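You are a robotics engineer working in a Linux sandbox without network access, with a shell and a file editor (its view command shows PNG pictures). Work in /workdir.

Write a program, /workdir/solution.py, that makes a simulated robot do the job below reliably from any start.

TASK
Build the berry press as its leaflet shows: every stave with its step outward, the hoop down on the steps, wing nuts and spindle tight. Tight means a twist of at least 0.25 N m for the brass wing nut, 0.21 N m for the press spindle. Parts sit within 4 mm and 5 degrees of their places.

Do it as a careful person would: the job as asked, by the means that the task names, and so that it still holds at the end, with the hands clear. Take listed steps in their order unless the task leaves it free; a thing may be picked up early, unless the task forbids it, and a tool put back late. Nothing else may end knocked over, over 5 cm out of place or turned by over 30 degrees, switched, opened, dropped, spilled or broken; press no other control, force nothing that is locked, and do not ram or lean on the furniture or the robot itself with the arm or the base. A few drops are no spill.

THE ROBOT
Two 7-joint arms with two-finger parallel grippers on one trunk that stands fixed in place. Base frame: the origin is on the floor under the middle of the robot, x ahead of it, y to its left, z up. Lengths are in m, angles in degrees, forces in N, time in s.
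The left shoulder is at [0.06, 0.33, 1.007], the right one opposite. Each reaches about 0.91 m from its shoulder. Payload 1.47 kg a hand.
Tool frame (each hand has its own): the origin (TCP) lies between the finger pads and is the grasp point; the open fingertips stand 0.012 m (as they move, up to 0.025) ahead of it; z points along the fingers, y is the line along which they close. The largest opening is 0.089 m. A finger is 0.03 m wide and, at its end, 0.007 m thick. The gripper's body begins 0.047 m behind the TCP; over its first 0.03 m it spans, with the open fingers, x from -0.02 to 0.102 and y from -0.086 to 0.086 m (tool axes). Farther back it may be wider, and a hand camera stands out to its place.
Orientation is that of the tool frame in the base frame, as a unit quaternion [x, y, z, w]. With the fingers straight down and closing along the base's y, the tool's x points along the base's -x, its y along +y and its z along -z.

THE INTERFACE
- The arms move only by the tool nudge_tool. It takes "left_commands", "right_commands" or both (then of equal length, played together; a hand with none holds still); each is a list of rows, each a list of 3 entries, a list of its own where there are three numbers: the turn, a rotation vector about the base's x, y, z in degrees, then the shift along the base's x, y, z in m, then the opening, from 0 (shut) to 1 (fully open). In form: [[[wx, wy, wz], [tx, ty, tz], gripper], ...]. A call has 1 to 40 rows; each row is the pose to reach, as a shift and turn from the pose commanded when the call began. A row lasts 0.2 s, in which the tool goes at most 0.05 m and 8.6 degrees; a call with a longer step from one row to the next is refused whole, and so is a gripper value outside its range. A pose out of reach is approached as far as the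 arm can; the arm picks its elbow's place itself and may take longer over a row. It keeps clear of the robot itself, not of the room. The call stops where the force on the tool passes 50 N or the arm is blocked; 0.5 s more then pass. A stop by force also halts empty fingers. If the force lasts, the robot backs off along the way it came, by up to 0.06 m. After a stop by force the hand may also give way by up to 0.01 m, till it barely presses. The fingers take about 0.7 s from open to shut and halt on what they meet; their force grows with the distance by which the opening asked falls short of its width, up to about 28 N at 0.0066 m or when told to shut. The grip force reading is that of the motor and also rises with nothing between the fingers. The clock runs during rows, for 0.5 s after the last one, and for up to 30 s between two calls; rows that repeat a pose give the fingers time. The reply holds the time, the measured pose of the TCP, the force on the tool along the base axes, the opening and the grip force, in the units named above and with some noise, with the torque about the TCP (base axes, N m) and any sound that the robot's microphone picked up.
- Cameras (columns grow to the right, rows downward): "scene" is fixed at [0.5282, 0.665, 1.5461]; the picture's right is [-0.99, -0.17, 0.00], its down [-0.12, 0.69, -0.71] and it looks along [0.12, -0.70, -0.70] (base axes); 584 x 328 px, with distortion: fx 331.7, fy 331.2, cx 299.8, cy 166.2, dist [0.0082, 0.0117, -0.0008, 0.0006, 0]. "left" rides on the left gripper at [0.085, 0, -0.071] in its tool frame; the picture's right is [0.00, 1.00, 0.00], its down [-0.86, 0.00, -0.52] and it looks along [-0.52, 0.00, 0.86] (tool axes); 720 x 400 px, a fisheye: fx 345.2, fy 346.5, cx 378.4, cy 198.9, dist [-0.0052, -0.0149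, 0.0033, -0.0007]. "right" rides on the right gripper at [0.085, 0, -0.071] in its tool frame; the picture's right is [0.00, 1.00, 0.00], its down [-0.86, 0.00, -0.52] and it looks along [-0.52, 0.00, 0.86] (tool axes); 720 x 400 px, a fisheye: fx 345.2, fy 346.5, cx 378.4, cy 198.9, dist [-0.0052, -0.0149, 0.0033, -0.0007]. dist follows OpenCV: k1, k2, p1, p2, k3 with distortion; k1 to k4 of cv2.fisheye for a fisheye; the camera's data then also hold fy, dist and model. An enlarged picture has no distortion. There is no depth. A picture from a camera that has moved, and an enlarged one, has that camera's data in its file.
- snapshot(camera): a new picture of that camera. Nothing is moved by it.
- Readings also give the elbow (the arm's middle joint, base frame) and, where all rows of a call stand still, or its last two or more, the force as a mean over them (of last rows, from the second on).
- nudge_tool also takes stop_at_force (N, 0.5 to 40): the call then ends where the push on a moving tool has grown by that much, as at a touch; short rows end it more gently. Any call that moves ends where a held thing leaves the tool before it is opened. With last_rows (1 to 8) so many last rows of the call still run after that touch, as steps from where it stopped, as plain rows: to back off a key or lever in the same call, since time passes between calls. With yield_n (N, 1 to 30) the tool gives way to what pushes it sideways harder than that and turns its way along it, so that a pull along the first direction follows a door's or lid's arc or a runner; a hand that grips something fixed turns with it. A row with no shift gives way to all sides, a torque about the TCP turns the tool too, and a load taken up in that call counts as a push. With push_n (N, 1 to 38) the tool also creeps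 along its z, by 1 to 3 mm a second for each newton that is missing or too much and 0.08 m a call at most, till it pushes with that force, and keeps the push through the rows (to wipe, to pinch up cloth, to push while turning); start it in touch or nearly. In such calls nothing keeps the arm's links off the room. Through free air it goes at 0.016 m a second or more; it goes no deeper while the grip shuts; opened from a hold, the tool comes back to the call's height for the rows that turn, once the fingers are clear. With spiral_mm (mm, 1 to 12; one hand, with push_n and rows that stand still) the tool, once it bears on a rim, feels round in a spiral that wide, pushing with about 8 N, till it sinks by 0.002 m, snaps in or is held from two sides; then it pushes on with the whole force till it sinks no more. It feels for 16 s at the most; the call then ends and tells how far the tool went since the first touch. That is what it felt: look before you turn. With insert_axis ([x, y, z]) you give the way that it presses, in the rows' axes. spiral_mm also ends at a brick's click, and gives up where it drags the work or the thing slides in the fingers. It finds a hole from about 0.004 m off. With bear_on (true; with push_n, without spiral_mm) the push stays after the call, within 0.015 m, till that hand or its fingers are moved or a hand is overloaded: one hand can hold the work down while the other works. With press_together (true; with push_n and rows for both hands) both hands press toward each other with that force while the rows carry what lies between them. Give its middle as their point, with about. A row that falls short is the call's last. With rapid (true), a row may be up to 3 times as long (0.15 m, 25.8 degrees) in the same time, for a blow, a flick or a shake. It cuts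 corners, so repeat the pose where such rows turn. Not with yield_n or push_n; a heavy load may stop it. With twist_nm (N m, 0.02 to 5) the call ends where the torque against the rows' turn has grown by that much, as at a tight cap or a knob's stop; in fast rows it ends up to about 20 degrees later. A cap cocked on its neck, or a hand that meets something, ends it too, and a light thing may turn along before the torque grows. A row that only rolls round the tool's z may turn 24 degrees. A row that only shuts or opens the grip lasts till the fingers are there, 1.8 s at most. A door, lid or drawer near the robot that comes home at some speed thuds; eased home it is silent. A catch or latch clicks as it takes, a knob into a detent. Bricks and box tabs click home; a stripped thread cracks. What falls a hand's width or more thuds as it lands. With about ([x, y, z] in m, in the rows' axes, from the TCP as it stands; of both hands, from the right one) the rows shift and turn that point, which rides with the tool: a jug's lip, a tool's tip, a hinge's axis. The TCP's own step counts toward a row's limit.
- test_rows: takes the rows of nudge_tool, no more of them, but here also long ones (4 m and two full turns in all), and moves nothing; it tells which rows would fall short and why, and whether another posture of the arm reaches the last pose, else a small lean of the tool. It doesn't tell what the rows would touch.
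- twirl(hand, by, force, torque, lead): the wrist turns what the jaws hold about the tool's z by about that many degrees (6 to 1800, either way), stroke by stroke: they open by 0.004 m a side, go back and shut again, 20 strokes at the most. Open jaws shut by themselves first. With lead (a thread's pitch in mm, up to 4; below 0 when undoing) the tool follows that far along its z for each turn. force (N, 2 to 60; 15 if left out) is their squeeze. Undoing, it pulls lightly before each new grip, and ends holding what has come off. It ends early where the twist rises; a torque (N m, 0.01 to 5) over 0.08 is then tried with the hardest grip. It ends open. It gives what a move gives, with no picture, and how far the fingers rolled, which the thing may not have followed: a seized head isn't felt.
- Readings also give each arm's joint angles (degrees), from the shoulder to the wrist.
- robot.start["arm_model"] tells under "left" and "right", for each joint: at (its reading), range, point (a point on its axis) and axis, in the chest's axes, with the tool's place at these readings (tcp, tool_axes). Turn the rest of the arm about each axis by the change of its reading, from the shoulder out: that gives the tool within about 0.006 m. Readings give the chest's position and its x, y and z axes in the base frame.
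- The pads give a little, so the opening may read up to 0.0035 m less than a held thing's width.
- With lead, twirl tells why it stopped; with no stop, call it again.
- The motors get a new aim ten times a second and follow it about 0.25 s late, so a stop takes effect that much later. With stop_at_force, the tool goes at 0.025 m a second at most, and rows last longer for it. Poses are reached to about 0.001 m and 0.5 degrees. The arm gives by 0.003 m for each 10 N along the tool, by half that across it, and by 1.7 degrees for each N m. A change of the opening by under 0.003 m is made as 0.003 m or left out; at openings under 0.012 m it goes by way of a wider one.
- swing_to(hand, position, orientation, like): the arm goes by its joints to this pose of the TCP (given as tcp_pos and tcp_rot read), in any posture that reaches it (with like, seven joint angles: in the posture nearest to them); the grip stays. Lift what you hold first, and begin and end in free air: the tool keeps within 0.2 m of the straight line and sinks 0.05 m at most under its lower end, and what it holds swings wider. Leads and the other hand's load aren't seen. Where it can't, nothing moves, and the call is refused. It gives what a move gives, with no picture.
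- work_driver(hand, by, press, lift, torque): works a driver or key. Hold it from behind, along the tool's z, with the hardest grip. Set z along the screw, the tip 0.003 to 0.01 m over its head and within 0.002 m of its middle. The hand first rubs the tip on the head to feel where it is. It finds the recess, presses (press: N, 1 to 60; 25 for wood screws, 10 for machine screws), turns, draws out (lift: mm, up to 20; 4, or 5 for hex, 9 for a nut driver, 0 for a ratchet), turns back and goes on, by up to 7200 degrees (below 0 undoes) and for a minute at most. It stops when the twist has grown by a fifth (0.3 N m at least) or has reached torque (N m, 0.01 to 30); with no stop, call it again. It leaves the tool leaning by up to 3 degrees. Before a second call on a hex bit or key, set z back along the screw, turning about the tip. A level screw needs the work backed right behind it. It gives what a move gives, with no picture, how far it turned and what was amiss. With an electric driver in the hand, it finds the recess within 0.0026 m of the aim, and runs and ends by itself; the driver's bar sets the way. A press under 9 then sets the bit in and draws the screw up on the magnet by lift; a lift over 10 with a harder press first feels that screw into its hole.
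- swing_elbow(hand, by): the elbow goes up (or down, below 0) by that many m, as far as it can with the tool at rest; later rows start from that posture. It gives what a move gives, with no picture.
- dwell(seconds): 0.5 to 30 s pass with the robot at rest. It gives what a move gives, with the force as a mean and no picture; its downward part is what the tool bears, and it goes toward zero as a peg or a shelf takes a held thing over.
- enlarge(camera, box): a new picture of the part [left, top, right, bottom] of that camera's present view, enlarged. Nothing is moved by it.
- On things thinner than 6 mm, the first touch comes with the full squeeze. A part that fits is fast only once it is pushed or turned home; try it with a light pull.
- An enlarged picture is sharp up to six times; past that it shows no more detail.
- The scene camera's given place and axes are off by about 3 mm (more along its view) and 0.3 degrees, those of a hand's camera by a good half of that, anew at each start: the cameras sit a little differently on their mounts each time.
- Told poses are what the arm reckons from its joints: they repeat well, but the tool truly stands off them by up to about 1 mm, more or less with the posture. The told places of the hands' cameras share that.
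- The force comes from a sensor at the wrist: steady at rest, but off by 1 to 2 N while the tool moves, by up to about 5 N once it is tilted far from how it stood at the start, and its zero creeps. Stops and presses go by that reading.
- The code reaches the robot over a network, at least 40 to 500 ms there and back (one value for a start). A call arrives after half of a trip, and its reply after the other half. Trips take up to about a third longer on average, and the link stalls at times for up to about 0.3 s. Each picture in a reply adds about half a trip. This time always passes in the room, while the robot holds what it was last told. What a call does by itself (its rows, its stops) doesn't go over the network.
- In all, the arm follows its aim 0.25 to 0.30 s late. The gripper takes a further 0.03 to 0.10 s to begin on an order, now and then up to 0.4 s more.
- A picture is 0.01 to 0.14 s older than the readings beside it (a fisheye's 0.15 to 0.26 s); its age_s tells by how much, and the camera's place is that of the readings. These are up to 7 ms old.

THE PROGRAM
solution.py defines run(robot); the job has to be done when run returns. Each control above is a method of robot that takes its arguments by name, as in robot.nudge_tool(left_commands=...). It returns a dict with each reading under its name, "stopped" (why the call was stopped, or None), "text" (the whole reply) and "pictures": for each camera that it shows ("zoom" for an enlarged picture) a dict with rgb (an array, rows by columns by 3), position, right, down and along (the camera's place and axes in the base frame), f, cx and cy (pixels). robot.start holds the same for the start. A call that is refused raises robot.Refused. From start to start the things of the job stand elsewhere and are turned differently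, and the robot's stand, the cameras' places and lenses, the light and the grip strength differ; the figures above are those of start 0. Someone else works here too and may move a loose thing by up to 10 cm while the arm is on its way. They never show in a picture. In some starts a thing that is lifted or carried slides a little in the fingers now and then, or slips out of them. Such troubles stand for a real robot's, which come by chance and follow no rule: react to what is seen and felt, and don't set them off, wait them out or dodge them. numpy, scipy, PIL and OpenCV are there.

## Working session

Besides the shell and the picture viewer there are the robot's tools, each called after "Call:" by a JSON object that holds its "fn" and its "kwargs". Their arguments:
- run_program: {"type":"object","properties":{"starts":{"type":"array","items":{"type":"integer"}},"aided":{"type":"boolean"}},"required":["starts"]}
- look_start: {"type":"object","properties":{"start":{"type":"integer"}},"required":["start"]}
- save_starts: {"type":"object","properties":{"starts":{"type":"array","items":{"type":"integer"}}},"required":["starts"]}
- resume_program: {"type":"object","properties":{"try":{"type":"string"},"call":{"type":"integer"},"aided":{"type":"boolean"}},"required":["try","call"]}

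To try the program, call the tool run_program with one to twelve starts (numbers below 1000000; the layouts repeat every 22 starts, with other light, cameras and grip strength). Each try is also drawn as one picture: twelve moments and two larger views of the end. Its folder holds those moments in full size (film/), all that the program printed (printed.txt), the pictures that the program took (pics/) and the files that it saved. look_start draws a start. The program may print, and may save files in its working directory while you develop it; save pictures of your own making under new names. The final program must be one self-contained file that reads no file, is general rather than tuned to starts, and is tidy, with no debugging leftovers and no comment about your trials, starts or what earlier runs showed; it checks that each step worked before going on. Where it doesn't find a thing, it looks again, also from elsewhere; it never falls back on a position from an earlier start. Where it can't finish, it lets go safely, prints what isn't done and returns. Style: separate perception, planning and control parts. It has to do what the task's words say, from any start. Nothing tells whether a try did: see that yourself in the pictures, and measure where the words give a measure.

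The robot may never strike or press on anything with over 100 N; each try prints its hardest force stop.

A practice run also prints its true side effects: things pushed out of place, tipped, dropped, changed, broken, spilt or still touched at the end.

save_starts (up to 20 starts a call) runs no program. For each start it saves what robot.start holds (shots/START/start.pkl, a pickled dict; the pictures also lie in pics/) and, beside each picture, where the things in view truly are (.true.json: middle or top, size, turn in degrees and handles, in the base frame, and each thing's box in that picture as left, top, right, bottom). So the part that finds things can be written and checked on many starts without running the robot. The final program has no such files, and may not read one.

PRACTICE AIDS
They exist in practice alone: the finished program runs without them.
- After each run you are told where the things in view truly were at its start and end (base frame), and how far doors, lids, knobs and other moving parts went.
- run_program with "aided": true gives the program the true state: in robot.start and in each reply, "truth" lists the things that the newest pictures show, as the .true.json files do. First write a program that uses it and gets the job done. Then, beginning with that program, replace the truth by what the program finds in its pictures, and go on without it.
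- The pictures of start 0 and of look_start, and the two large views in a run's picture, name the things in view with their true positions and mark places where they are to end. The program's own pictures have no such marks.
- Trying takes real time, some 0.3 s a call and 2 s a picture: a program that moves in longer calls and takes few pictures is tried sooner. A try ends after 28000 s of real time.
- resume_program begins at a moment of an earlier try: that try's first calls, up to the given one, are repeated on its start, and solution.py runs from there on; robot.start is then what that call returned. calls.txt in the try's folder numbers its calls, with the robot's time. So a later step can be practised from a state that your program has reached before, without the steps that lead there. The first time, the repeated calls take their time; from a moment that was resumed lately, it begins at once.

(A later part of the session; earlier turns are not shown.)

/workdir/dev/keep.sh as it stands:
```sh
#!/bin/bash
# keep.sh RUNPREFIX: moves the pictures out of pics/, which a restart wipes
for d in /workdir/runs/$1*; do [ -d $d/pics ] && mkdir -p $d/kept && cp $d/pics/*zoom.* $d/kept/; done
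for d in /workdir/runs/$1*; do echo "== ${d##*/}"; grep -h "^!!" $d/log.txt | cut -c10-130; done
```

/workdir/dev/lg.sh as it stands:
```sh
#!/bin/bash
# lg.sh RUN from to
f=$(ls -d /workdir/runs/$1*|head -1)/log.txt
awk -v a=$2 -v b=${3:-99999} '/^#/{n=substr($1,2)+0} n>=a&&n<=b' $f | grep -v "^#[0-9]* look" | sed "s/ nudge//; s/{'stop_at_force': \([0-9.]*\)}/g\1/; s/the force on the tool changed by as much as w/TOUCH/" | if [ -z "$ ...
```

Call:
{"fn": "run_program", "kwargs": {"starts": [111,112,114,115,116,117,118,119,120], "aided": true}}

```text
start 111: the program ran to its end; ended at 1292 s after 564 calls; force stops 0; side effects: none; picture: runs/028_start111/film.png
truly, at the start (base frame, m): berry press pan middle [0.768, -0.016, 0.825], turned -91.0 degrees; oak stave middle [0.575, 0.337, 0.8], turned 0.0 degrees; oak stave middle [0.575, 0.289, 0.8], turned 0.0 degrees; oak stave middle [0.575, 0.241, 0.8], turned 0.0 degrees; oak stave middle [0.631, 0.337, 0.8], turned 0.0 degrees; oak stave middle [0.631, 0.289, 0.8], turned 0.0 degrees; oak stave middle [0.631, 0.241, 0.8], turned 0.0 degrees; oak stave middle [0.543, -0.179, 0.8], turned -179.0 degrees; oak stave middle [0.544, -0.227, 0.8], turned -179.0 degrees; oak stave middle [0.544, -0.275, 0.8], turned -179.0 degrees; oak stave middle [0.599, -0.178, 0.8], turned -179.0 degrees; oak stave middle [0.6, -0.226, 0.8], turned -179.0 degrees; oak stave middle [0.6, -0.274, 0.8], turned -179.0 degrees; steel hoop middle [0.777, 0.239, 0.748], turned -109.0 degrees; round pressing plate middle [0.725, -0.229, 0.766], turned 177.0 degrees; oak cross beam middle [0.591, 0.036, 0.754], turned -81.0 degrees
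truly, at the end (base frame, m): berry press pan middle [0.596, -0.052, 0.825], turned -57.0 degrees; oak stave middle [0.67, -0.025, 0.808], turned -72.0 degrees; oak stave middle [0.582, 0.019, 0.808], turned 18.0 degrees; oak stave middle [0.618, 0.021, 0.808], turned -12.0 degrees; oak stave middle [0.536, -0.033, 0.808], turned 78.0 degrees; oak stave middle [0.552, -0.001, 0.808], turned 48.0 degrees; oak stave middle [0.65, 0.005, 0.808], turned -42.0 degrees; oak stave middle [0.672, -0.061, 0.808], turned -102.0 degrees; oak stave middle [0.626, -0.112, 0.808], turned -162.0 degrees; oak stave middle [0.558, -0.098, 0.808], turned 138.0 degrees; oak stave middle [0.538, -0.068, 0.808], turned 108.0 degrees; oak stave middle [0.656, -0.092, 0.808], turned -132.0 degrees; oak stave middle [0.59, -0.114, 0.808], turned 168.0 degrees; steel hoop middle [0.604, -0.047, 0.847], turned -134.0 degrees; round pressing plate middle [0.605, -0.047, 0.782], turned -177.0 degrees; oak cross beam middle [0.605, -0.047, 0.884], turned -57.0 degrees

start 112: the program ran to its end; ended at 1220 s after 547 calls; force stops 0; side effects: none; picture: runs/028_start112/film.png
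truly, at the start (base frame, m): berry press pan middle [0.736, 0.065, 0.825], turned -89.0 degrees; oak stave middle [0.591, 0.374, 0.8], turned -11.0 degrees; oak stave middle [0.581, 0.327, 0.8], turned -11.0 degrees; oak stave middle [0.572, 0.28, 0.8], turned -11.0 degrees; oak stave middle [0.646, 0.363, 0.8], turned -11.0 degrees; oak stave middle [0.636, 0.316, 0.8], turned -11.0 degrees; oak stave middle [0.627, 0.269, 0.8], turned -11.0 degrees; oak stave middle [0.562, -0.137, 0.8], turned -180.0 degrees; oak stave middle [0.562, -0.185, 0.8], turned -180.0 degrees; oak stave middle [0.562, -0.233, 0.8], turned -180.0 degrees; oak stave middle [0.618, -0.137, 0.8], turned -180.0 degrees; oak stave middle [0.618, -0.185, 0.8], turned -180.0 degrees; oak stave middle [0.618, -0.233, 0.8], turned -180.0 degrees; steel hoop middle [0.784, 0.323, 0.748], turned 77.0 degrees; round pressing plate middle [0.768, -0.144, 0.766], turned -93.0 degrees; oak cross beam middle [0.557, 0.086, 0.754], turned -76.0 degrees
truly, at the end (base frame, m): berry press pan middle [0.603, 0.037, 0.825], turned -60.0 degrees; oak stave middle [0.678, 0.06, 0.808], turned -75.0 degrees; oak stave middle [0.562, 0.091, 0.808], turned 46.0 degrees; oak stave middle [0.629, 0.109, 0.808], turned -15.0 degrees; oak stave middle [0.544, 0.059, 0.808], turned 76.0 degrees; oak stave middle [0.593, 0.109, 0.808], turned 15.0 degrees; oak stave middle [0.66, 0.091, 0.808], turned -45.0 degrees; oak stave middle [0.678, 0.024, 0.808], turned -105.0 degrees; oak stave middle [0.63, -0.025, 0.808], turned -165.0 degrees; oak stave middle [0.562, -0.007, 0.808], turned 135.0 degrees; oak stave middle [0.544, 0.024, 0.808], turned 106.0 degrees; oak stave middle [0.66, -0.007, 0.808], turned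 -135.0 degrees; oak stave middle [0.594, -0.025, 0.808], turned 165.0 degrees; steel hoop middle [0.613, 0.042, 0.847], turned 20.0 degrees; round pressing plate middle [0.611, 0.042, 0.782], turned -59.0 degrees; oak cross beam middle [0.612, 0.042, 0.884], turned -60.0 degrees

start 114: the program ran to its end; ended at 1304 s after 525 calls; force stops 0; side effects: none; picture: runs/028_start114/film.png
truly, at the start (base frame, m): berry press pan middle [0.709, 0.093, 0.825], turned -90.0 degrees; oak stave middle [0.588, 0.417, 0.8], turned -11.0 degrees; oak stave middle [0.579, 0.369, 0.8], turned -11.0 degrees; oak stave middle [0.57, 0.322, 0.8], turned -11.0 degrees; oak stave middle [0.643, 0.406, 0.8], turned -11.0 degrees; oak stave middle [0.634, 0.359, 0.8], turned -11.0 degrees; oak stave middle [0.625, 0.312, 0.8], turned -11.0 degrees; oak stave middle [0.586, -0.082, 0.8], turned 178.0 degrees; oak stave middle [0.585, -0.13, 0.8], turned 178.0 degrees; oak stave middle [0.583, -0.178, 0.8], turned 178.0 degrees; oak stave middle [0.642, -0.084, 0.8], turned 178.0 degrees; oak stave middle [0.641, -0.132, 0.8], turned 178.0 degrees; oak stave middle [0.639, -0.18, 0.8], turned 178.0 degrees; steel hoop middle [0.781, 0.331, 0.748], turned -105.0 degrees; round pressing plate middle [0.788, -0.137, 0.766], turned 91.0 degrees; oak cross beam middle [0.545, 0.117, 0.754], turned -95.0 degrees
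truly, at the end (base frame, m): berry press pan middle [0.592, 0.062, 0.825], turned -61.0 degrees; oak stave middle [0.668, 0.084, 0.808], turned -76.0 degrees; oak stave middle [0.552, 0.116, 0.808], turned 44.0 degrees; oak stave middle [0.62, 0.133, 0.808], turned -16.0 degrees; oak stave middle [0.534, 0.085, 0.808], turned 74.0 degrees; oak stave middle [0.584, 0.134, 0.808], turned 14.0 degrees; oak stave middle [0.65, 0.115, 0.808], turned -46.0 degrees; oak stave middle [0.533, 0.05, 0.808], turned 105.0 degrees; oak stave middle [0.649, 0.017, 0.808], turned -136.0 degrees; oak stave middle [0.582, 0.0, 0.808], turned 164.0 degrees; oak stave middle [0.668, 0.048, 0.808], turned -106.0 degrees; oak stave middle [0.618, 0.0, 0.808], turned -166.0 degrees; oak stave middle [0.551, 0.018, 0.808], turned 134.0 degrees; steel hoop middle [0.6, 0.066, 0.847], turned -114.0 degrees; round pressing plate middle [0.6, 0.067, 0.782], turned 144.0 degrees; oak cross beam middle [0.601, 0.067, 0.884], turned -61.0 degrees

start 115: the program ran to its end; ended at 1237 s after 426 calls; force stops 0; side effects: none; picture: runs/028_start115/film.png
truly, at the start (base frame, m): berry press pan middle [0.709, 0.095, 0.825], turned -94.0 degrees; oak stave middle [0.54, 0.413, 0.8], turned 9.0 degrees; oak stave middle [0.547, 0.366, 0.8], turned 9.0 degrees; oak stave middle [0.555, 0.318, 0.8], turned 9.0 degrees; oak stave middle [0.595, 0.422, 0.8], turned 9.0 degrees; oak stave middle [0.603, 0.375, 0.8], turned 9.0 degrees; oak stave middle [0.61, 0.327, 0.8], turned 9.0 degrees; oak stave middle [0.56, -0.081, 0.8], turned -180.0 degrees; oak stave middle [0.56, -0.129, 0.8], turned -180.0 degrees; oak stave middle [0.56, -0.177, 0.8], turned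 -180.0 degrees; oak stave middle [0.616, -0.081, 0.8], turned -180.0 degrees; oak stave middle [0.616, -0.129, 0.8], turned -180.0 degrees; oak stave middle [0.616, -0.177, 0.8], turned -180.0 degrees; steel hoop middle [0.808, 0.369, 0.748], turned 34.0 degrees; round pressing plate middle [0.775, -0.135, 0.766], turned -123.0 degrees; oak cross beam middle [0.529, 0.115, 0.754], turned -89.0 degrees
truly, at the end (base frame, m): berry press pan middle [0.602, 0.047, 0.825], turned -60.0 degrees; oak stave middle [0.543, 0.069, 0.809], turned 75.0 degrees; oak stave middle [0.593, 0.118, 0.809], turned 15.0 degrees; oak stave middle [0.659, 0.1, 0.809], turned -45.0 degrees; oak stave middle [0.627, 0.27, 0.747], turned -90.0 degrees; oak stave middle [0.561, 0.1, 0.809], turned 45.0 degrees; oak stave middle [0.628, 0.118, 0.809], turned -15.0 degrees; oak stave middle [0.678, 0.033, 0.809], turned -105.0 degrees; oak stave middle [0.677, 0.069, 0.809], turned -75.0 degrees; oak stave middle [0.592, -0.015, 0.809], turned 165.0 degrees; oak stave middle [0.544, 0.033, 0.809], turned 105.0 degrees; oak stave middle [0.66, 0.002, 0.809], turned -135.0 degrees; oak stave middle [0.628, -0.015, 0.809], turned -165.0 degrees; steel hoop middle [0.808, 0.369, 0.748], turned 34.0 degrees; round pressing plate middle [0.775, -0.135, 0.766], turned -123.0 degrees; oak cross beam middle [0.66, 0.231, 0.754], turned 0.0 degrees

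start 116: the program ran to its end; ended at 1227 s after 537 calls; force stops 0; side effects: none; picture: runs/028_start116/film.png
truly, at the start (base frame, m): berry press pan middle [0.73, 0.1, 0.825], turned -90.0 degrees; oak stave middle [0.572, 0.427, 0.8], turned -3.0 degrees; oak stave middle [0.569, 0.379, 0.8], turned -3.0 degrees; oak stave middle [0.567, 0.331, 0.8], turned -3.0 degrees; oak stave middle [0.628, 0.424, 0.8], turned -3.0 degrees; oak stave middle [0.625, 0.376, 0.8], turned -3.0 degrees; oak stave middle [0.623, 0.328, 0.8], turned -3.0 degrees; oak stave middle [0.56, -0.079, 0.8], turned 178.0 degrees; oak stave middle [0.559, -0.127, 0.8], turned 178.0 degrees; oak stave middle [0.557, -0.175, 0.8], turned 178.0 degrees; oak stave middle [0.616, -0.081, 0.8], turned 178.0 degrees; oak stave middle [0.615, -0.129, 0.8], turned 178.0 degrees; oak stave middle [0.613, -0.177, 0.8], turned 178.0 degrees; steel hoop middle [0.808, 0.349, 0.748], turned 115.0 degrees; round pressing plate middle [0.761, -0.131, 0.766], turned -129.0 degrees; oak cross beam middle [0.572, 0.089, 0.754], turned -94.0 degrees
truly, at the end (base frame, m): berry press pan middle [0.599, 0.059, 0.825], turned -57.0 degrees; oak stave middle [0.673, 0.085, 0.808], turned -72.0 degrees; oak stave middle [0.556, 0.11, 0.808], turned 48.0 degrees; oak stave middle [0.622, 0.132, 0.808], turned -12.0 degrees; oak stave middle [0.539, 0.078, 0.808], turned 78.0 degrees; oak stave middle [0.586, 0.13, 0.808], turned 18.0 degrees; oak stave middle [0.654, 0.115, 0.808], turned -42.0 degrees; oak stave middle [0.675, 0.049, 0.808], turned -102.0 degrees; oak stave middle [0.629, -0.002, 0.808], turned -162.0 degrees; oak stave middle [0.561, 0.013, 0.808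], turned 138.0 degrees; oak stave middle [0.541, 0.043, 0.808], turned 108.0 degrees; oak stave middle [0.659, 0.018, 0.808], turned -132.0 degrees; oak stave middle [0.592, -0.004, 0.808], turned 168.0 degrees; steel hoop middle [0.607, 0.064, 0.847], turned 119.0 degrees; round pressing plate middle [0.607, 0.063, 0.782], turned -93.0 degrees; oak cross beam middle [0.607, 0.063, 0.884], turned -57.0 degrees

start 117: the program ran to its end; ended at 1162 s after 554 calls; force stops 0; side effects: none; picture: runs/028_start117/film.png
truly, at the start (base frame, m): berry press pan middle [0.739, 0.107, 0.825], turned -81.0 degrees; oak stave middle [0.551, 0.404, 0.8], turned 8.0 degrees; oak stave middle [0.558, 0.356, 0.8], turned 8.0 degrees; oak stave middle [0.565, 0.309, 0.8], turned 8.0 degrees; oak stave middle [0.607, 0.412, 0.8], turned 8.0 degrees; oak stave middle [0.614, 0.364, 0.8], turned 8.0 degrees; oak stave middle [0.62, 0.317, 0.8], turned 8.0 degrees; oak stave middle [0.55, -0.08, 0.8], turned -174.0 degrees; oak stave middle [0.554, -0.128, 0.8], turned -174.0 degrees; oak stave middle [0.559, -0.176, 0.8], turned -174.0 degrees; oak stave middle [0.605, -0.075, 0.8], turned -174.0 degrees; oak stave middle [0.61, -0.122, 0.8], turned -174.0 degrees; oak stave middle [0.615, -0.17, 0.8], turned -174.0 degrees; steel hoop middle [0.777, 0.365, 0.748], turned 15.0 degrees; round pressing plate middle [0.829, -0.125, 0.766], turned 157.0 degrees; oak cross beam middle [0.566, 0.119, 0.754], turned -93.0 degrees
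truly, at the end (base frame, m): berry press pan middle [0.599, 0.062, 0.825], turned -65.0 degrees; oak stave middle [0.542, 0.09, 0.808], turned 70.0 degrees; oak stave middle [0.595, 0.135, 0.808], turned 11.0 degrees; oak stave middle [0.66, 0.112, 0.808], turned -50.0 degrees; oak stave middle [0.676, 0.079, 0.808], turned -80.0 degrees; oak stave middle [0.563, 0.119, 0.808], turned 40.0 degrees; oak stave middle [0.631, 0.132, 0.808], turned -19.0 degrees; oak stave middle [0.673, 0.043, 0.808], turned -110.0 degrees; oak stave middle [0.62, -0.002, 0.808], turned -170.0 degrees; oak stave middle [0.555, 0.021, 0.808], turned 130.0 degrees; oak stave middle [0.539, 0.054, 0.808], turned 100.0 degrees; oak stave middle [0.652, 0.014, 0.808], turned -140.0 degrees; oak stave middle [0.584, 0.001, 0.808], turned 161.0 degrees; steel hoop middle [0.607, 0.066, 0.847], turned -47.0 degrees; round pressing plate middle [0.608, 0.068, 0.782], turned -148.0 degrees; oak cross beam middle [0.607, 0.067, 0.884], turned -64.0 degrees

start 118: the program ran to its end; ended at 1549 s after 613 calls; force stops 0; side effects: none; picture: runs/028_start118/film.png
truly, at the start (base frame, m): berry press pan middle [0.737, 0.1, 0.825], turned -97.0 degrees; oak stave middle [0.55, 0.377, 0.8], turned 5.0 degrees; oak stave middle [0.554, 0.329, 0.8], turned 5.0 degrees; oak stave middle [0.558, 0.281, 0.8], turned 5.0 degrees; oak stave middle [0.606, 0.382, 0.8], turned 5.0 degrees; oak stave middle [0.61, 0.334, 0.8], turned 5.0 degrees; oak stave middle [0.614, 0.286, 0.8], turned 5.0 degrees; oak stave middle [0.545, -0.077, 0.8], turned 178.0 degrees; oak stave middle [0.543, -0.125, 0.8], turned 178.0 degrees; oak stave middle [0.541, -0.173, 0.8],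 turned 178.0 degrees; oak stave middle [0.6, -0.079, 0.8], turned 178.0 degrees; oak stave middle [0.599, -0.127, 0.8], turned 178.0 degrees; oak stave middle [0.597, -0.175, 0.8], turned 178.0 degrees; steel hoop middle [0.754, 0.349, 0.748], turned 166.0 degrees; round pressing plate middle [0.721, -0.141, 0.766], turned 20.0 degrees; oak cross beam middle [0.557, 0.091, 0.754], turned -79.0 degrees
truly, at the end (base frame, m): berry press pan middle [0.604, 0.05, 0.825], turned -62.0 degrees; oak stave middle [0.679, 0.071, 0.808], turned -76.0 degrees; oak stave middle [0.564, 0.105, 0.808], turned 44.0 degrees; oak stave middle [0.632, 0.121, 0.808], turned -17.0 degrees; oak stave middle [0.545, 0.074, 0.808], turned 74.0 degrees; oak stave middle [0.596, 0.122, 0.808], turned 14.0 degrees; oak stave middle [0.662, 0.103, 0.808], turned -47.0 degrees; oak stave middle [0.679, 0.035, 0.808], turned -107.0 degrees; oak stave middle [0.628, -0.012, 0.808], turned -167.0 degrees; oak stave middle [0.562, 0.008, 0.808], turned 133.0 degrees; oak stave middle [0.544, 0.039, 0.808], turned 104.0 degrees; oak stave middle [0.66, 0.004, 0.808], turned -137.0 degrees; oak stave middle [0.592, -0.011, 0.808], turned 163.0 degrees; steel hoop middle [0.613, 0.056, 0.847], turned 157.0 degrees; round pressing plate middle [0.611, 0.054, 0.782], turned 43.0 degrees; oak cross beam middle [0.613, 0.055, 0.884], turned -62.0 degrees

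start 119: the program ran to its end; ended at 1191 s after 566 calls; force stops 0; side effects: none; picture: runs/028_start119/film.png
truly, at the start (base frame, m): berry press pan middle [0.705, 0.022, 0.825], turned -89.0 degrees; oak stave middle [0.548, 0.296, 0.8], turned -2.0 degrees; oak stave middle [0.546, 0.248, 0.8], turned -2.0 degrees; oak stave middle [0.545, 0.2, 0.8], turned -2.0 degrees; oak stave middle [0.604, 0.294, 0.8], turned -2.0 degrees; oak stave middle [0.602, 0.246, 0.8], turned -2.0 degrees; oak stave middle [0.601, 0.198, 0.8], turned -2.0 degrees; oak stave middle [0.565, -0.188, 0.8], turned -172.0 degrees; oak stave middle [0.572, -0.236, 0.8], turned -172.0 degrees; oak stave middle [0.578, -0.283, 0.8], turned -172.0 degrees; oak stave middle [0.621, -0.18, 0.8], turned -172.0 degrees; oak stave middle [0.627, -0.228, 0.8], turned -172.0 degrees; oak stave middle [0.634, -0.275, 0.8], turned -172.0 degrees; steel hoop middle [0.727, 0.28, 0.748], turned 2.0 degrees; round pressing plate middle [0.772, -0.196, 0.766], turned -92.0 degrees; oak cross beam middle [0.542, 0.018, 0.754], turned -89.0 degrees
truly, at the end (base frame, m): berry press pan middle [0.598, -0.049, 0.825], turned -50.0 degrees; oak stave middle [0.668, -0.013, 0.808], turned -65.0 degrees; oak stave middle [0.548, -0.004, 0.808], turned 56.0 degrees; oak stave middle [0.611, 0.026, 0.808], turned -5.0 degrees; oak stave middle [0.536, -0.038, 0.808], turned 85.0 degrees; oak stave middle [0.576, 0.019, 0.808], turned 25.0 degrees; oak stave middle [0.645, 0.014, 0.808], turned -35.0 degrees; oak stave middle [0.674, -0.048, 0.808], turned -95.0 degrees; oak stave middle [0.635, -0.106, 0.808], turned -155.0 degrees; oak stave middle [0.566, -0.1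, 0.808], turned 145.0 degrees; oak stave middle [0.543, -0.073, 0.808], turned 116.0 degrees; oak stave middle [0.662, -0.082, 0.808], turned -125.0 degrees; oak stave middle [0.6, -0.112, 0.808], turned 175.0 degrees; steel hoop middle [0.604, -0.043, 0.847], turned -27.0 degrees; round pressing plate middle [0.606, -0.043, 0.782], turned -51.0 degrees; oak cross beam middle [0.605, -0.044, 0.884], turned -50.0 degrees

start 120: the program ran to its end; ended at 1315 s after 531 calls; force stops 0; side effects: none; picture: runs/028_start120/film.png
truly, at the start (base frame, m): berry press pan middle [0.691, -0.005, 0.825], turned -86.0 degrees; oak stave middle [0.533, 0.277, 0.8], turned 0.0 degrees; oak stave middle [0.533, 0.229, 0.8], turned 0.0 degrees; oak stave middle [0.533, 0.181, 0.8], turned 0.0 degrees; oak stave middle [0.589, 0.276, 0.8], turned 0.0 degrees; oak stave middle [0.589, 0.228, 0.8], turned 0.0 degrees; oak stave middle [0.589, 0.18, 0.8], turned 0.0 degrees; oak stave middle [0.54, -0.197, 0.8], turned 178.0 degrees; oak stave middle [0.539, -0.245, 0.8], turned 178.0 degrees; oak stave middle [0.537, -0.292, 0.8], turned 178.0 degrees; oak stave middle [0.596, -0.198, 0.8], turned 178.0 degrees; oak stave middle [0.595, -0.246, 0.8], turned 178.0 degrees; oak stave middle [0.593, -0.294, 0.8], turned 178.0 degrees; steel hoop middle [0.776, 0.261, 0.748], turned -1.0 degrees; round pressing plate middle [0.73, -0.223, 0.766], turned 175.0 degrees; oak cross beam middle [0.515, 0.001, 0.754], turned -89.0 degrees
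truly, at the end (base frame, m): berry press pan middle [0.591, -0.068, 0.825], turned -63.0 degrees; oak stave middle [0.668, -0.049, 0.808], turned -78.0 degrees; oak stave middle [0.553, -0.012, 0.808], turned 42.0 degrees; oak stave middle [0.621, 0.003, 0.808], turned -18.0 degrees; oak stave middle [0.534, -0.042, 0.808], turned 72.0 degrees; oak stave middle [0.585, 0.005, 0.808], turned 12.0 degrees; oak stave middle [0.651, -0.017, 0.808], turned -48.0 degrees; oak stave middle [0.666, -0.085, 0.808], turned -108.0 degrees; oak stave middle [0.615, -0.131, 0.808], turned -168.0 degrees; oak stave middle [0.549, -0.11, 0.808], turned 132.0 degrees; oak stave middle [0.532, -0.078, 0.808], turned 102.0 degrees; oak stave middle [0.646, -0.115, 0.808], turned -138.0 degrees; oak stave middle [0.578, -0.129, 0.808], turned 162.0 degrees; steel hoop middle [0.601, -0.063, 0.847], turned -38.0 degrees; round pressing plate middle [0.6, -0.064, 0.782], turned 50.0 degrees; oak cross beam middle [0.6, -0.063, 0.884], turned -63.0 degrees
```

```bash
cd /workdir && dev/keep.sh 028
```

```text
== 028_start111
472 Setback: the spindle needs another grasp.
480 Setback: the fingers did not get round the spindle.
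562 The berry press is built.
== 028_start112
333 Setback: the wing nut slipped out of the fingers.
416 Setback: the arm does not reach that far.
472 Setback: the spindle is not where it was.
546 The berry press is built.
== 028_start114
524 The berry press is built.
== 028_start115
190 Setback: the hand was held up on its way.
215 Setback: the stave slipped out of the fingers.
425 Stopped, because a step did not come off. Not done: stave 7, hoop, plate, tube 1, tube 2, beam, wing nut 1, wing nut 
== 028_start116
464 Setback: the spindle needs another grasp.
536 The berry press is built.
== 028_start117
553 The berry press is built.
== 028_start118
460 Setback: the spindle needs another grasp.
479 Setback: spindle is not seen in its place.
488 Setback: the spindle is not where it was.
496 Setback: the spindle is not where it was.
516 Setback: the fingers did not get round the spindle.
529 Setback: the fingers did not get round the spindle.
544 Setback: the spindle is not where it was.
556 Setback: the fingers did not get round the spindle.
569 Setback: the fingers did not get round the spindle.
577 Setback: the spindle is not where it was.
585 Setback: the spindle is not where it was.
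593 Setback: the spindle is not where it was.
600 Setback: the spindle is not where it was.
612 Setback: the fingers did not get round the spindle.
612 Stopped, because the fingers did not get round the spindle. Not done: spindle.
== 028_start119
469 Setback: the spindle needs another grasp.
495 Setback: the spindle needs another grasp.
564 The berry press is built.
== 028_start120
274 Setback: the fingers did not get round the plate.
529 The berry press is built.
```

```bash
cd /workdir && dev/lg.sh 028_start115 181 285 | grep -v "r 2  (\|l 2  (" | cut -c1-175
```

```text
    register pan (610.0 50.5 740.3 y-60.0 t0.0) moved 0.0 0.0 -0.1 rot 0.0 0.0 0.1 score 0.89  TRUTH d -0.2 -1.2 0.8 dyaw -0.0 tilt 0
    align pan moved 1.1 0.5 -0.6 rot 0.02 0.02 0.07 score 0.86
    seated stave (659.2 1.6 756.1 y-135.3 t0.1) moved -0.0 0.2 -0.0 rot 0.1 0.5 -0.2 score 0.86 0.91 0.81 TRUTH d -0.7 -0.5 -0.4 dyaw -0.3 tilt 0
== SAVE 182 install stave 10 real 605 cpu 54
#183 t424 r 23  (499.6 -419.6 1060.1 y-13.3 t38.4) F -1.7 -0.4 0.1 w28.0 j7 -11  
#184 t428 l 14  (595.7 421.3 894.5 y8.7 t0.2) F 0.1 -0.4 0.3 w59.8 j7 24  
    refit stave (595.6 421.5 748.0 y8.5 t0.1) moved 0.1 0.4 0.0 rot 0.0 0.0 -0.3 score 0.95  TRUTH d 0.7 -0.5 0.5 dyaw -0.5 tilt 0
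#187 t433 l 14 g7 (595.2 421.3 834.9 y8.3 t0.1) F 0.0 -0.2 0.3 w28.0 j7 27  
#189 t436 l 6  (595.6 421.3 874.9 y8.3 t0.1) F 0.2 -0.1 -0.2 w14.0 j7 25  
#190 t440 l 19  (673.4 82.2 995.2 y-72.0 t0.2) F 0.0 -0.2 0.1 w14.0 j7 -30 e -3.4 13.2 19.9 SHORT J 175 -63 -98 46 -66 103 -30 TANGLED 175 -63 -98 46 -66 103 -30 
   TEXT left hand out of reach, approached as far as the arm can: row 16 (row 16: joint 1 at its end (1 is at the shoulder); short by 0.014 m and 3.0 degrees)
!! PRINT 190 Setback: the hand was held up on its way.
#191 t442 l 11 g15 (672.5 83.3 1003.8 y-71.9 t0.2) F 0.2 -0.4 0.0 w14.0 j7 -30 e 0.2 0.6 -21.4 SHORT J 176 -64 -93 44 -69 106 -30 TANGLED 176 -64 -93 44 -69 106 -30 
   TEXT left hand out of reach, approached as far as the arm can: row 4 (row 4: joint 1 at its end (1 is at the shoulder); short by 0.003 m and 0.0 degrees)
#192 t444 swing l 0  (696.5 232.5 1252.6 y-57.7 t35.5) F 0.1 -0.5 -0.3 w14.0 j7 -24  TANGLED 140 -50 -76 56 -54 86 -24 
#193 t446 swing l 0  (598.4 299.6 1464.5 y-60.9 t61.6) F -0.1 -0.2 -0.4 w14.0 j7 -18  
#194 t447 swing l 0  (538.6 243.4 1536.5 y-71.7 t73.9) F 0.1 -0.3 -0.5 w14.0 j7 -13  
#195 t450 swing l 0  (611.0 210.1 1464.5 y-58.1 t74.5) F 0.0 -0.2 -0.6 w14.0 j7 -6  
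#196 t452 swing l 0  (721.2 329.1 1304.5 y-0.1 t70.2) F 0.1 0.0 -0.6 w14.0 j7 1  
#197 t455 swing l 0  (618.1 330.3 1152.4 y-0.1 t14.9) F 0.1 -0.3 -0.1 w14.0 j7 -1  
#198 t459 l 14  (599.4 269.7 852.3 y0.1 t0.2) F -0.2 -0.5 0.0 w14.0 j7 5  
    held stave (599.8 269.5 765.9 y0.1 t0.3) moved -0.0 0.2 0.6 rot -0.0 0.0 0.0 score 0.88  TRUTH d 0.9 -0.3 0.4 dyaw 0.1 tilt 0
#201 t463 l 11 g4 (599.6 269.6 827.2 y0.1 t0.1) F -0.2 -0.1 0.8 w14.0 j7 5  TOUCH
#203 t468 l 14 g10 (599.3 269.4 886.8 y0.1 t0.1) F 0.0 -0.4 0.3 w28.0 j7 5  
#204 t472 l 15  (484.8 209.7 1049.9 y0.1 t42.5) F 0.0 0.0 0.0 w88.9 j7 32  
#206 t475 l 10  (591.3 339.6 1052.9 y-0.3 t35.4) F -0.1 -0.3 0.0 w88.9 j7 2  
    TRACK stave * (600.6 269.8 740.6 y0.0 t0.1) moved 0.6 0.2 -0.2 like 0.91 TRUTH d 0.7 -0.1 0.1 dyaw 0.0 tilt 0
#208 t483 l 28  (600.1 275.0 1052.8 y-166.5 t2.5) F -0.2 -0.3 0.4 w59.5 j7 -163  
#209 t485 l 8  (600.4 270.1 887.5 y180.0 t0.4) F 0.2 -0.2 0.5 w59.5 j7 -176  
    refit stave (599.6 269.1 740.6 y0.2 t0.1) moved -1.0 -0.7 0.0 rot -0.0 -0.0 0.1 score 0.92  TRUTH d -0.4 -0.8 0.1 dyaw 0.2 tilt 0
#212 t490 l 14 g7 (599.8 269.0 827.2 y180.0 t0.3) F 0.0 -0.2 0.5 w27.6 j7 -176  
#214 t493 l 6  (599.9 269.2 867.6 y180.0 t0.3) F 0.1 -0.5 0.0 w14.0 j7 -175  
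#215 t495 l 29  (599.5 269.6 994.2 y180.0 t0.3) F -0.3 -0.3 0.5 w0.0 j7 -174  the held thing left the tool; the commanded p
!! PRINT 215 Setback: the stave slipped out of the fingers.
#216 t502 l 29  (493.2 214.3 1050.0 y-16.9 t39.3) F 0.0 -0.1 0.1 w88.9 j7 6  
#217 t503 l 5  (484.0 209.3 1050.0 y0.3 t42.7) F 0.0 -0.1 0.3 w88.9 j7 19  
#219 t506 l 10  (590.8 339.7 1053.3 y-0.2 t35.2) F 0.0 -0.2 0.2 w88.9 j7 -4  
    TRACK stave * (744.7 271.6 747.1 y92.6 t90.0) moved 91.5 -0.7 -46.1 like 0.87 TRUTH d 0.2 0.2 0.0 dyaw -179.4 tilt 90
#221 t516 l 22  (559.9 -129.9 893.9 y0.2 t0.1) F -0.1 -0.3 0.8 w59.8 j7 51  
    refit stave (558.8 -129.8 747.5 y-179.1 t0.2) moved -0.7 0.3 0.1 rot 0.0 0.0 0.6 score 0.95  TRUTH d -1.2 -0.6 0.0 dyaw 0.9 tilt 0
#224 t521 l 14 g7 (558.6 -130.1 834.9 y0.7 t0.1) F -0.1 -0.4 0.3 w28.0 j7 53  
#226 t524 l 6  (558.1 -129.4 875.0 y0.7 t0.1) F -0.1 -0.5 0.1 w14.0 j7 53  
#227 t530 l 23  (677.4 69.5 974.5 y105.3 t0.1) F 0.0 -0.4 0.2 w14.0 j7 131  
#228 t534 l 18 g7 (677.9 69.4 891.1 y105.3 t0.2) F 0.0 -0.4 0.2 w14.0 j7 131  
    register pan (610.6 51.0 740.4 y-60.0 t0.0) moved -0.3 -0.2 0.4 rot 0.0 0.0 -0.3 score 0.92  TRUTH d 0.4 -0.8 0.9 dyaw 0.0 tilt 0
    align pan moved -1.2 0.9 -0.0 rot 0.06 0.06 -0.03 score 0.71
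    held stave (677.4 72.0 804.6 y-74.4 t1.4) moved 0.1 1.3 1.1 rot 1.2 0.8 0.3 score 0.91 0.93 0.88 TRUTH d 0.0 -0.1 0.1 dyaw 0.6 tilt 0
#232 t540 l 15 g5 (677.7 67.9 863.3 y104.7 t1.3) F 0.0 -0.4 -0.1 w14.0 j7 131  TOUCH
#233 t559 l 3 {'push_n': 8, 'spiral_mm': 4} (676.9 67.9 842.5 y104.4 t1.6) F 0.5 5.2 8.6 w14.0 j7 130  
   TEXT the left tool went since the first touch: [-0.0006, -0.001, -0.0006]
#235 t564 l 13 g10 (672.7 65.5 895.6 y104.3 t1.5) F -0.2 -0.4 0.5 w28.0 j7 130 e -2.8 -3.3 -6.9 SHORT J 19 43 7 67 -4 69 130 
    register pan (610.4 50.9 740.6 y-60.0 t0.0) moved -0.3 -0.0 0.1 rot 0.0 0.0 0.0 score 0.93  TRUTH d 0.1 -0.8 1.1 dyaw 0.0 tilt 0
    align pan moved -0.9 0.9 -0.1 rot 0.06 0.07 -0.04 score 0.71
    seated stave (677.3 69.0 756.2 y-75.0 t0.2) moved -0.3 0.2 0.2 rot -0.4 0.7 0.3 score 0.89 0.89 0.90 TRUTH d 0.4 0.1 -0.3 dyaw -0.0 tilt 0
== SAVE 237 install stave 12 real 753 cpu 63
#238 t571 l 25  (499.6 420.2 1060.0 y12.9 t38.2) F -0.2 -0.3 0.5 w28.0 j7 -34  
#239 t575 r 15  (610.9 -178.6 893.7 y0.3 t0.4) F -0.7 0.1 0.3 w59.8 j7 1  
    refit stave (615.0 -177.2 747.6 y-179.1 t0.0) moved -0.6 0.7 0.1 rot -0.0 -0.0 0.6 score 0.88  TRUTH d -1.0 -0.2 0.1 dyaw 0.9 tilt 0
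#242 t580 r 14 g7 (610.5 -178.0 834.2 y0.8 t0.4) F -0.8 -0.1 0.4 w28.0 j7 -2  
#244 t583 r 6  (610.0 -177.2 875.0 y0.8 t0.4) F -0.7 -0.4 -0.1 w14.0 j7 0  
#245 t587 r 12  (624.5 -16.9 975.4 y14.9 t0.2) F -0.7 -0.2 0.4 w14.0 j7 3  
#246 t591 r 19 g7 (623.5 -17.2 889.9 y14.9 t0.2) F -0.5 -0.1 -0.1 w14.0 j7 2  
    register pan (609.7 51.0 740.5 y-59.8 t0.0) moved -0.6 0.0 -0.1 rot 0.0 0.0 0.2 score 0.87  TRUTH d -0.5 -0.8 1.0 dyaw 0.2 tilt 0
    align pan moved 1.5 0.3 -1.1 rot 0.05 0.02 -0.08 score 0.87
    held stave (628.2 -15.6 804.6 y-165.1 t0.1) moved 0.2 0.3 1.5 rot 0.0 -0.2 0.0 score 0.87 0.93 0.81 TRUTH d -0.8 -0.7 1.1 dyaw -0.1 tilt 0
#250 t597 r 15 g5 (623.5 -17.6 842.4 y14.9 t0.0) F -0.7 -0.4 0.6 w14.0 j7 0  TOUCH
#252 t602 r 13 g10 (623.6 -17.8 902.3 y14.9 t0.1) F -0.5 0.0 0.0 w28.0 j7 2  
    register pan (610.1 50.9 740.4 y-59.9 t0.0) moved 0.3 -0.1 -0.1 rot 0.0 0.0 -0.0 score 0.88  TRUTH d -0.1 -0.9 0.9 dyaw 0.1 tilt 0
    align pan moved 1.1 0.5 -1.0 rot 0.05 0.02 -0.06 score 0.86
    seated stave (628.2 -16.0 756.1 y-164.8 t0.1) moved 0.1 0.2 -1.0 rot -0.1 0.3 0.2 score 0.88 0.95 0.83 TRUTH d 0.3 -0.9 -0.4 dyaw 0.2 tilt 0
== SAVE 254 install stave 9 real 791 cpu 64
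#255 t606 r 10  (552.5 -178.3 893.2 y0.5 t7.5) F -0.8 -0.2 0.6 w59.8 j7 10  
    refit stave (559.5 -178.1 747.4 y-179.1 t0.2) moved -0.2 0.1 0.0 rot 0.0 0.0 0.4 score 0.94  TRUTH d -0.6 -1.1 -0.1 dyaw 0.9 tilt 0
#258 t611 r 14 g7 (552.5 -178.4 833.5 y1.1 t7.5) F -0.9 -0.1 0.7 w28.0 j7 3  
#260 t614 r 6  (552.1 -178.3 874.0 y1.1 t7.6) F -0.9 -0.1 0.0 w14.0 j7 7  
#261 t617 r 12  (585.7 -13.7 974.5 y-14.9 t7.5) F -0.9 -0.3 0.1 w14.0 j7 36  
#262 t622 r 18 g7 (585.9 -14.7 889.2 y-14.9 t7.5) F -0.8 -0.4 0.3 w14.0 j7 34  
    register pan (610.2 51.2 740.3 y-59.9 t0.0) moved 0.1 0.4 -0.1 rot 0.0 0.0 -0.0 score 0.90  TRUTH d -0.0 -0.5 0.8 dyaw 0.1 tilt 0
    align pan moved 1.0 0.0 -0.8 rot 0.05 0.02 -0.04 score 0.85
    held stave (592.8 -16.2 804.4 y165.2 t0.3) moved 0.1 0.1 1.4 rot -0.0 -0.2 0.0 score 0.88 0.87 0.89 TRUTH d -0.4 -0.3 0.9 dyaw 0.2 tilt 1
#266 t628 r 15 g5 (585.9 -14.2 841.9 y-14.8 t7.1) F -1.1 -0.4 0.8 w14.0 j7 33  TOUCH
#268 t632 r 13 g10 (586.4 -14.3 901.6 y-14.8 t7.1) F -0.8 0.0 0.2 w28.0 j7 35  
    register pan (610.3 51.3 740.3 y-59.9 t0.0) moved 0.0 0.1 0.1 rot 0.0 0.0 -0.0 score 0.88  TRUTH d 0.0 -0.4 0.8 dyaw 0.1 tilt 0
    align pan moved 0.9 -0.0 -0.9 rot 0.06 0.03 -0.04 score 0.85
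    seated stave (592.3 -15.6 755.9 y164.7 t0.1) moved -0.1 0.4 -1.2 rot 0.1 -0.3 -0.4 score 0.92 0.88 0.94 TRUTH d 0.2 -0.6 -0.6 dyaw -0.3 tilt 0
== SAVE 270 install stave 8 real 826 cpu 66
#271 t652 r 19  (500.5 -420.1 1059.7 y-13.1 t38.4) F -1.2 -0.8 0.4 w28.0 j7 4  
#272 t659 l 30  (760.6 268.9 810.9 y-90.2 t0.3) F 0.0 -0.3 0.4 w59.8 j7 -86  
    refit stave (744.6 270.8 747.0 y92.5 t90.0) moved -0.1 -0.8 -0.0 rot -0.0 0.0 -0.1 score 0.88  TRUTH d 0.2 -0.6 0.0 dyaw -179.5 tilt 90
#276 t665 l 13 g5 (760.6 269.1 765.9 y-90.2 t0.3) F 0.2 -0.4 0.6 w0.0 j7 -86  
#277 t671 l 23 g5 (652.1 269.5 765.8 y-90.3 t0.3) F 0.0 -0.2 0.3 w0.0 j7 -86  
#278 t672 l 5  (651.9 269.7 800.5 y-90.2 t0.4) F 0.0 -0.4 0.3 w0.0 j7 -86  
#279 t678 l 25  (470.4 208.9 1049.8 y-0.1 t43.2) F -0.1 -0.2 0.0 w88.9 j7 30  
#281 t681 l 10  (576.7 338.3 1052.6 y0.1 t36.4) F -0.1 -0.2 0.2 w88.9 j7 2  
    TRACK stave * (639.1 269.9 747.0 y90.0 t90.0) moved 3.5 1.5 0.0 like 0.77 TRUTH d 0.6 -0.0 0.0 dyaw 180.0 tilt 90
#283 t704 l 24  (517.8 269.4 811.4 y90.0 t0.2) F -0.1 -0.4 0.4 w59.5 j7 99  
    refit stave (639.0 269.7 747.0 y90.0 t90.0) moved -0.1 -0.3 -0.0 rot -0.0 -0.0 0.0 score 0.88  TRUTH d 0.5 -0.3 0.0 dyaw 180.0 tilt 90
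```

```bash
cd /workdir && dev/lg.sh 028_start118 458 530 | cut -c1-175
```

```text
    align pan moved 1.6 -0.1 0.2 rot 0.02 -0.01 0.11 score 0.83
    seated wing nut (665.5 -43.6 891.5 y-29.6 t0.2) moved -0.2 -0.2 -7.2 rot -0.2 -0.1 131.4 score 0.81 0.87 0.73 
== SAVE 458 tighten wing nut 2 real 1527 cpu 98
#459 t1002 r 18  (802.0 -353.5 832.3 y94.4 t23.7) F 0.3 0.0 1.3 w60.1 j7 -101  
    refit spindle (806.1 -367.4 752.1 y-179.3 t85.5) moved -0.4 0.9 -5.3 rot -9.2 0.9 -0.7 score 0.73  
!! PRINT 460 Setback: the spindle needs another grasp.
#461 t1006 r 8  (802.0 -347.3 829.7 y91.7 t12.5) F 0.5 0.3 1.2 w60.1 j7 -90  
    refit spindle (806.1 -368.0 752.1 y-178.9 t85.5) moved -0.2 -0.6 -0.0 rot 0.0 -0.0 0.4 score 0.75  
#463 t1007 r 2  (802.0 -347.2 829.8 y91.7 t12.5) F 0.3 0.1 1.1 w28.1 j7 -90  
#464 t1010 r 14 g7 (801.5 -347.1 769.7 y91.7 t12.5) F 0.4 0.2 0.6 w28.1 j7 -90  
#465 t1012 r 2  (801.5 -347.1 769.7 y91.7 t12.4) F 0.5 0.2 0.9 w13.3 j7 -90  
#466 t1014 r 6  (801.6 -346.9 810.1 y91.7 t12.5) F 0.0 0.0 -1.1 w13.3 j7 -90  
#467 t1020 r 27  (593.1 54.4 985.5 y174.4 t82.1) F 0.2 -0.3 -1.1 w13.3 j7 -40  
    register pan (612.5 54.6 739.9 y-61.5 t0.0) moved -0.0 -0.3 0.0 rot 0.0 0.0 -0.0 score 0.95  TRUTH d 0.1 0.1 0.4 dyaw 0.5 tilt 0
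    align pan moved 1.6 0.0 -0.1 rot 0.06 -0.02 0.08 score 0.83
    held spindle (613.7 55.1 1006.5 y-101.9 t0.7) moved 0.6 0.3 1.6 rot -1.1 0.2 -0.4 score 0.62 0.67 0.59 
#470 t1023 r 2  (592.5 53.2 985.0 y168.7 t82.6) F 0.2 -0.4 -1.3 w13.3 j7 -38  
#471 t1025 r 17 g5 (593.1 54.0 959.1 y167.5 t83.0) F 1.1 0.0 0.5 w13.3 j7 -35  TOUCH
#472 t1034 r 3 {'push_n': 8, 'spiral_mm': 4} (590.5 48.2 953.9 y166.0 t82.5) F -0.1 0.0 -1.4 w13.3 j7 -34  it sank and bears again, or is held from two 
   TEXT the right tool went since the first touch: [-0.0018, -0.0057, -0.0058]
#473 t1035 r 2  (590.6 48.3 953.9 y166.6 t82.5) F 0.0 -0.4 -1.5 w12.7 j7 -34  
#474 t1037 r 9 g5 (590.4 48.3 950.4 y166.0 t82.5) F 0.1 0.0 -1.0 w12.7 j7 -34  TOUCH
#475 t1042 r 3 {'push_n': 8, 'spiral_mm': 4} (585.9 47.9 915.3 y164.3 t82.8) F -0.6 -0.2 1.5 w13.3 j7 -30  it sank and bears again, or is held from two 
   TEXT the right tool went since the first touch: [-0.0027, -0.001, -0.0085]
#476 t1044 r 2  (585.9 47.9 915.3 y164.2 t82.8) F 0.0 -0.3 1.0 w27.6 j7 -30  
#477 t1047 r 13 g10 (526.6 46.2 923.4 y164.3 t82.8) F 0.2 0.1 1.1 w27.6 j7 -29  
    register pan (612.5 54.8 739.9 y-61.5 t0.0) moved 0.0 0.2 -0.0 rot 0.0 0.0 -0.0 score 0.98  TRUTH d 0.1 0.3 0.4 dyaw 0.5 tilt 0
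    align pan moved 1.7 -0.1 -0.2 rot 0.07 -0.02 0.09 score 0.81
    seated spindle (612.2 54.7 939.1 y7.8 t0.1) moved 6.0 5.9 2.6 rot -0.8 -1.0 109.2 score 0.38 0.34 0.42 
!! PRINT 479 Setback: spindle is not seen in its place.
#480 t1056 r 29  (505.5 -323.5 1059.8 y31.7 t44.0) F -0.2 0.0 1.2 w27.6 j7 -16  
#481 t1058 r 9  (500.1 -419.7 1060.5 y-13.2 t38.2) F 0.0 -0.1 1.4 w27.6 j7 1  
#482 t1062 l 16  (495.5 -5.7 1050.8 y0.3 t41.8) F 0.6 0.1 -1.8 w88.9 j7 66  
#484 t1065 l 10  (602.7 124.8 1053.0 y0.6 t34.6) F 0.7 0.2 -1.6 w88.9 j7 39  
    register pan (613.1 55.0 740.4 y-61.4 t0.0) moved 0.6 0.2 0.5 rot 0.0 0.0 0.1 score 0.78  TRUTH d 0.7 0.4 0.9 dyaw 0.6 tilt 0
    seated spindle (613.1 54.7 909.7 y58.6 t0.1) moved 0.0 -0.3 12.3 rot 0.1 -0.0 119.9 score 0.43 0.48 0.38 
    TRACK spindle * (646.7 34.7 882.2 y-104.5 t4.3) moved 36.6 -20.2 -56.9 like 0.59 
#486 t1096 l 13  (499.8 420.3 1060.1 y13.3 t38.0) F 1.1 0.0 -0.9 w88.9 j7 -35  
#487 t1101 r 19  (644.8 38.0 982.4 y76.5 t16.2) F 0.3 0.5 1.0 w60.3 j7 -57  
    refit spindle (647.3 34.3 882.1 y-111.3 t3.6) moved 0.3 -0.3 -0.1 rot 0.6 0.7 -6.8 score 0.47  
!! PRINT 488 Setback: the spindle is not where it was.
#489 t1106 r 19  (500.2 -419.8 1059.6 y-13.0 t38.2) F 0.3 0.1 0.6 w60.3 j7 -22  
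#490 t1110 l 17  (528.6 -26.0 1051.0 y0.3 t39.4) F 0.5 0.0 -1.8 w88.9 j7 44  
#492 t1113 l 10  (635.5 103.9 1054.5 y0.4 t32.2) F 0.9 0.2 -1.4 w88.9 j7 20  
    register pan (613.1 55.1 740.1 y-61.4 t0.0) moved -0.1 0.1 -0.3 rot 0.0 0.0 -0.0 score 0.78  TRUTH d 0.7 0.6 0.6 dyaw 0.6 tilt 0
    seated spindle (613.2 54.8 912.5 y23.9 t0.1) moved 0.1 -0.3 15.3 rot 0.1 -0.0 85.3 score 0.49 0.48 0.51 
    TRACK spindle * (641.6 34.9 880.6 y78.0 t3.1) moved -8.8 0.1 -1.6 like 0.59 
#494 t1138 l 14  (499.9 420.0 1060.4 y13.2 t38.2) F 1.4 -0.1 -1.0 w88.9 j7 17  
#495 t1143 r 21  (643.0 30.7 980.0 y-103.3 t21.6) F 0.1 0.2 0.9 w60.3 j7 116  
    refit spindle (642.2 33.1 880.4 y79.1 t1.9) moved 1.2 -1.8 -0.2 rot -0.1 -1.3 1.2 score 0.43  
!! PRINT 496 Setback: the spindle is not where it was.
#497 t1149 r 21  (499.7 -419.7 1060.1 y-13.3 t38.4) F 0.3 -0.1 1.0 w60.3 j7 -21  
#498 t1153 l 17  (521.5 -27.4 1051.0 y0.5 t39.9) F 0.7 0.0 -1.6 w88.9 j7 71  TANGLED -103 -2 148 114 -41 42 71 
#500 t1156 l 10 g15 (521.7 -27.0 1080.9 y0.5 t39.9) F 0.8 0.1 -2.1 w88.9 j7 68  TANGLED -102 -0 147 110 -39 46 68 
#501 t1157 swing l 0  (575.5 10.7 1111.3 y0.2 t40.8) F 1.0 0.0 -1.7 w88.9 j7 54  TANGLED -104 -0 141 108 -31 39 54 
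#502 t1160 swing l 0  (628.2 65.1 1151.1 y1.1 t45.5) F 0.9 -0.2 -1.9 w88.9 j7 41  TANGLED -107 -0 134 106 -24 32 41 
#503 t1162 swing l 0  (674.1 137.2 1198.0 y2.8 t52.5) F 1.2 -0.2 -2.1 w88.9 j7 28  
#504 t1165 swing l 0  (708.3 226.2 1249.8 y3.5 t60.9) F 0.8 0.0 -2.5 w88.9 j7 13  
#505 t1168 swing l 0  (721.5 330.1 1303.5 y0.0 t69.8) F 1.0 -0.2 -3.0 w88.9 j7 -1  
#506 t1171 swing l 0  (618.2 330.0 1153.2 y0.0 t15.1) F 1.2 0.2 -0.6 w88.9 j7 0  
#507 t1174 l 13  (627.2 102.6 1054.2 y0.1 t32.6) F 1.1 0.0 -1.3 w88.9 j7 40  
    register pan (612.8 55.1 740.0 y-61.4 t0.0) moved -0.3 -0.0 -0.2 rot 0.0 0.0 -0.0 score 0.77  TRUTH d 0.4 0.6 0.5 dyaw 0.6 tilt 0
    seated spindle (612.7 54.8 909.7 y50.8 t0.1) moved -0.1 -0.3 12.7 rot 0.0 -0.1 112.2 score 0.49 0.51 0.47 
    TRACK spindle * (642.3 34.7 880.4 y78.2 t1.3) moved 1.6 -0.2 -0.2 like 0.58 
#509 t1190 l 14  (499.5 420.1 1059.6 y12.9 t38.3) F 1.3 -0.3 -1.1 w88.9 j7 -31  
#510 t1194 r 19  (641.8 31.2 980.5 y77.5 t29.2) F 0.3 -0.1 1.4 w60.3 j7 -75  
    refit spindle (642.6 34.2 880.4 y78.2 t1.3) moved 0.4 -0.4 0.0 rot -0.0 0.0 0.0 score 0.71  
#512 t1196 r 2  (642.3 30.9 980.5 y77.5 t29.2) F 0.1 0.0 0.9 w37.7 j7 -75  
#513 t1199 r 14 g7 (643.4 31.3 939.7 y77.5 t29.2) F -0.1 0.0 1.1 w37.7 j7 -78  TOUCH
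#514 t1200 r 2  (643.5 31.0 940.3 y77.5 t29.2) F 0.1 -0.2 0.9 w37.7 j7 -78  
#515 t1202 r 2  (643.6 31.0 940.3 y77.5 t29.2) F 0.1 0.0 0.9 w37.7 j7 -78  
#516 t1205 r 13 g10 (643.4 30.3 999.9 y77.5 t29.2) F 0.4 0.1 1.2 w37.7 j7 -73  
!! PRINT 516 Setback: the fingers did not get round the spindle.
#517 t1209 r 19  (499.6 -420.2 1060.5 y-13.1 t38.2) F 0.1 -0.3 1.1 w37.7 j7 -22  
#518 t1214 l 17  (521.8 -25.9 1050.7 y-0.2 t39.4) F 0.8 0.0 -1.6 w88.9 j7 72  
#520 t1216 l 10  (628.9 103.5 1054.1 y-0.4 t32.6) F 0.9 0.0 -1.6 w88.9 j7 44  
    register pan (613.0 55.1 740.3 y-61.4 t0.0) moved 0.1 0.1 0.3 rot 0.0 0.0 0.0 score 0.77  TRUTH d 0.7 0.6 0.8 dyaw 0.6 tilt 0
    seated spindle (613.3 55.0 915.3 y58.3 t0.1) moved 0.2 -0.1 17.9 rot 0.1 0.0 119.7 score 0.50 0.51 0.49 
    TRACK spindle * (642.9 34.8 880.5 y78.9 t1.3) moved 0.6 0.2 0.2 like 0.56 
#522 t1233 l 14  (500.0 420.2 1060.3 y13.0 t38.1) F 1.3 -0.1 -1.0 w88.9 j7 -38  
#523 t1237 r 19  (642.8 31.6 981.4 y78.3 t29.3) F 0.0 -0.2 1.7 w60.3 j7 -75  
    refit spindle (642.9 34.6 880.5 y78.6 t1.3) moved 0.1 -0.3 -0.0 rot -0.1 -0.0 -0.3 score 0.71  
#525 t1239 r 2  (642.8 31.6 981.4 y78.3 t29.3) F 0.2 0.0 1.3 w37.7 j7 -75  
#526 t1242 r 14 g7 (643.5 31.1 936.7 y78.1 t29.3) F -0.1 -0.3 2.0 w37.7 j7 -79  TOUCH
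#527 t1243 r 2  (643.4 31.3 937.1 y78.3 t29.3) F 0.2 -0.5 1.4 w37.7 j7 -79  
#528 t1244 r 2  (643.5 31.2 937.1 y78.3 t29.3) F 0.5 -0.2 1.4 w37.7 j7 -79  
#529 t1248 r 13 g10 (643.3 31.2 996.8 y78.3 t29.3) F 0.2 -0.2 1.0 w37.7 j7 -74  
!! PRINT 529 Setback: the fingers did not get round the spindle.
#530 t1252 r 19  (498.6 -420.1 1060.1 y-13.1 t38.0) F 0.0 -0.3 0.8 w37.7 j7 -20  
```

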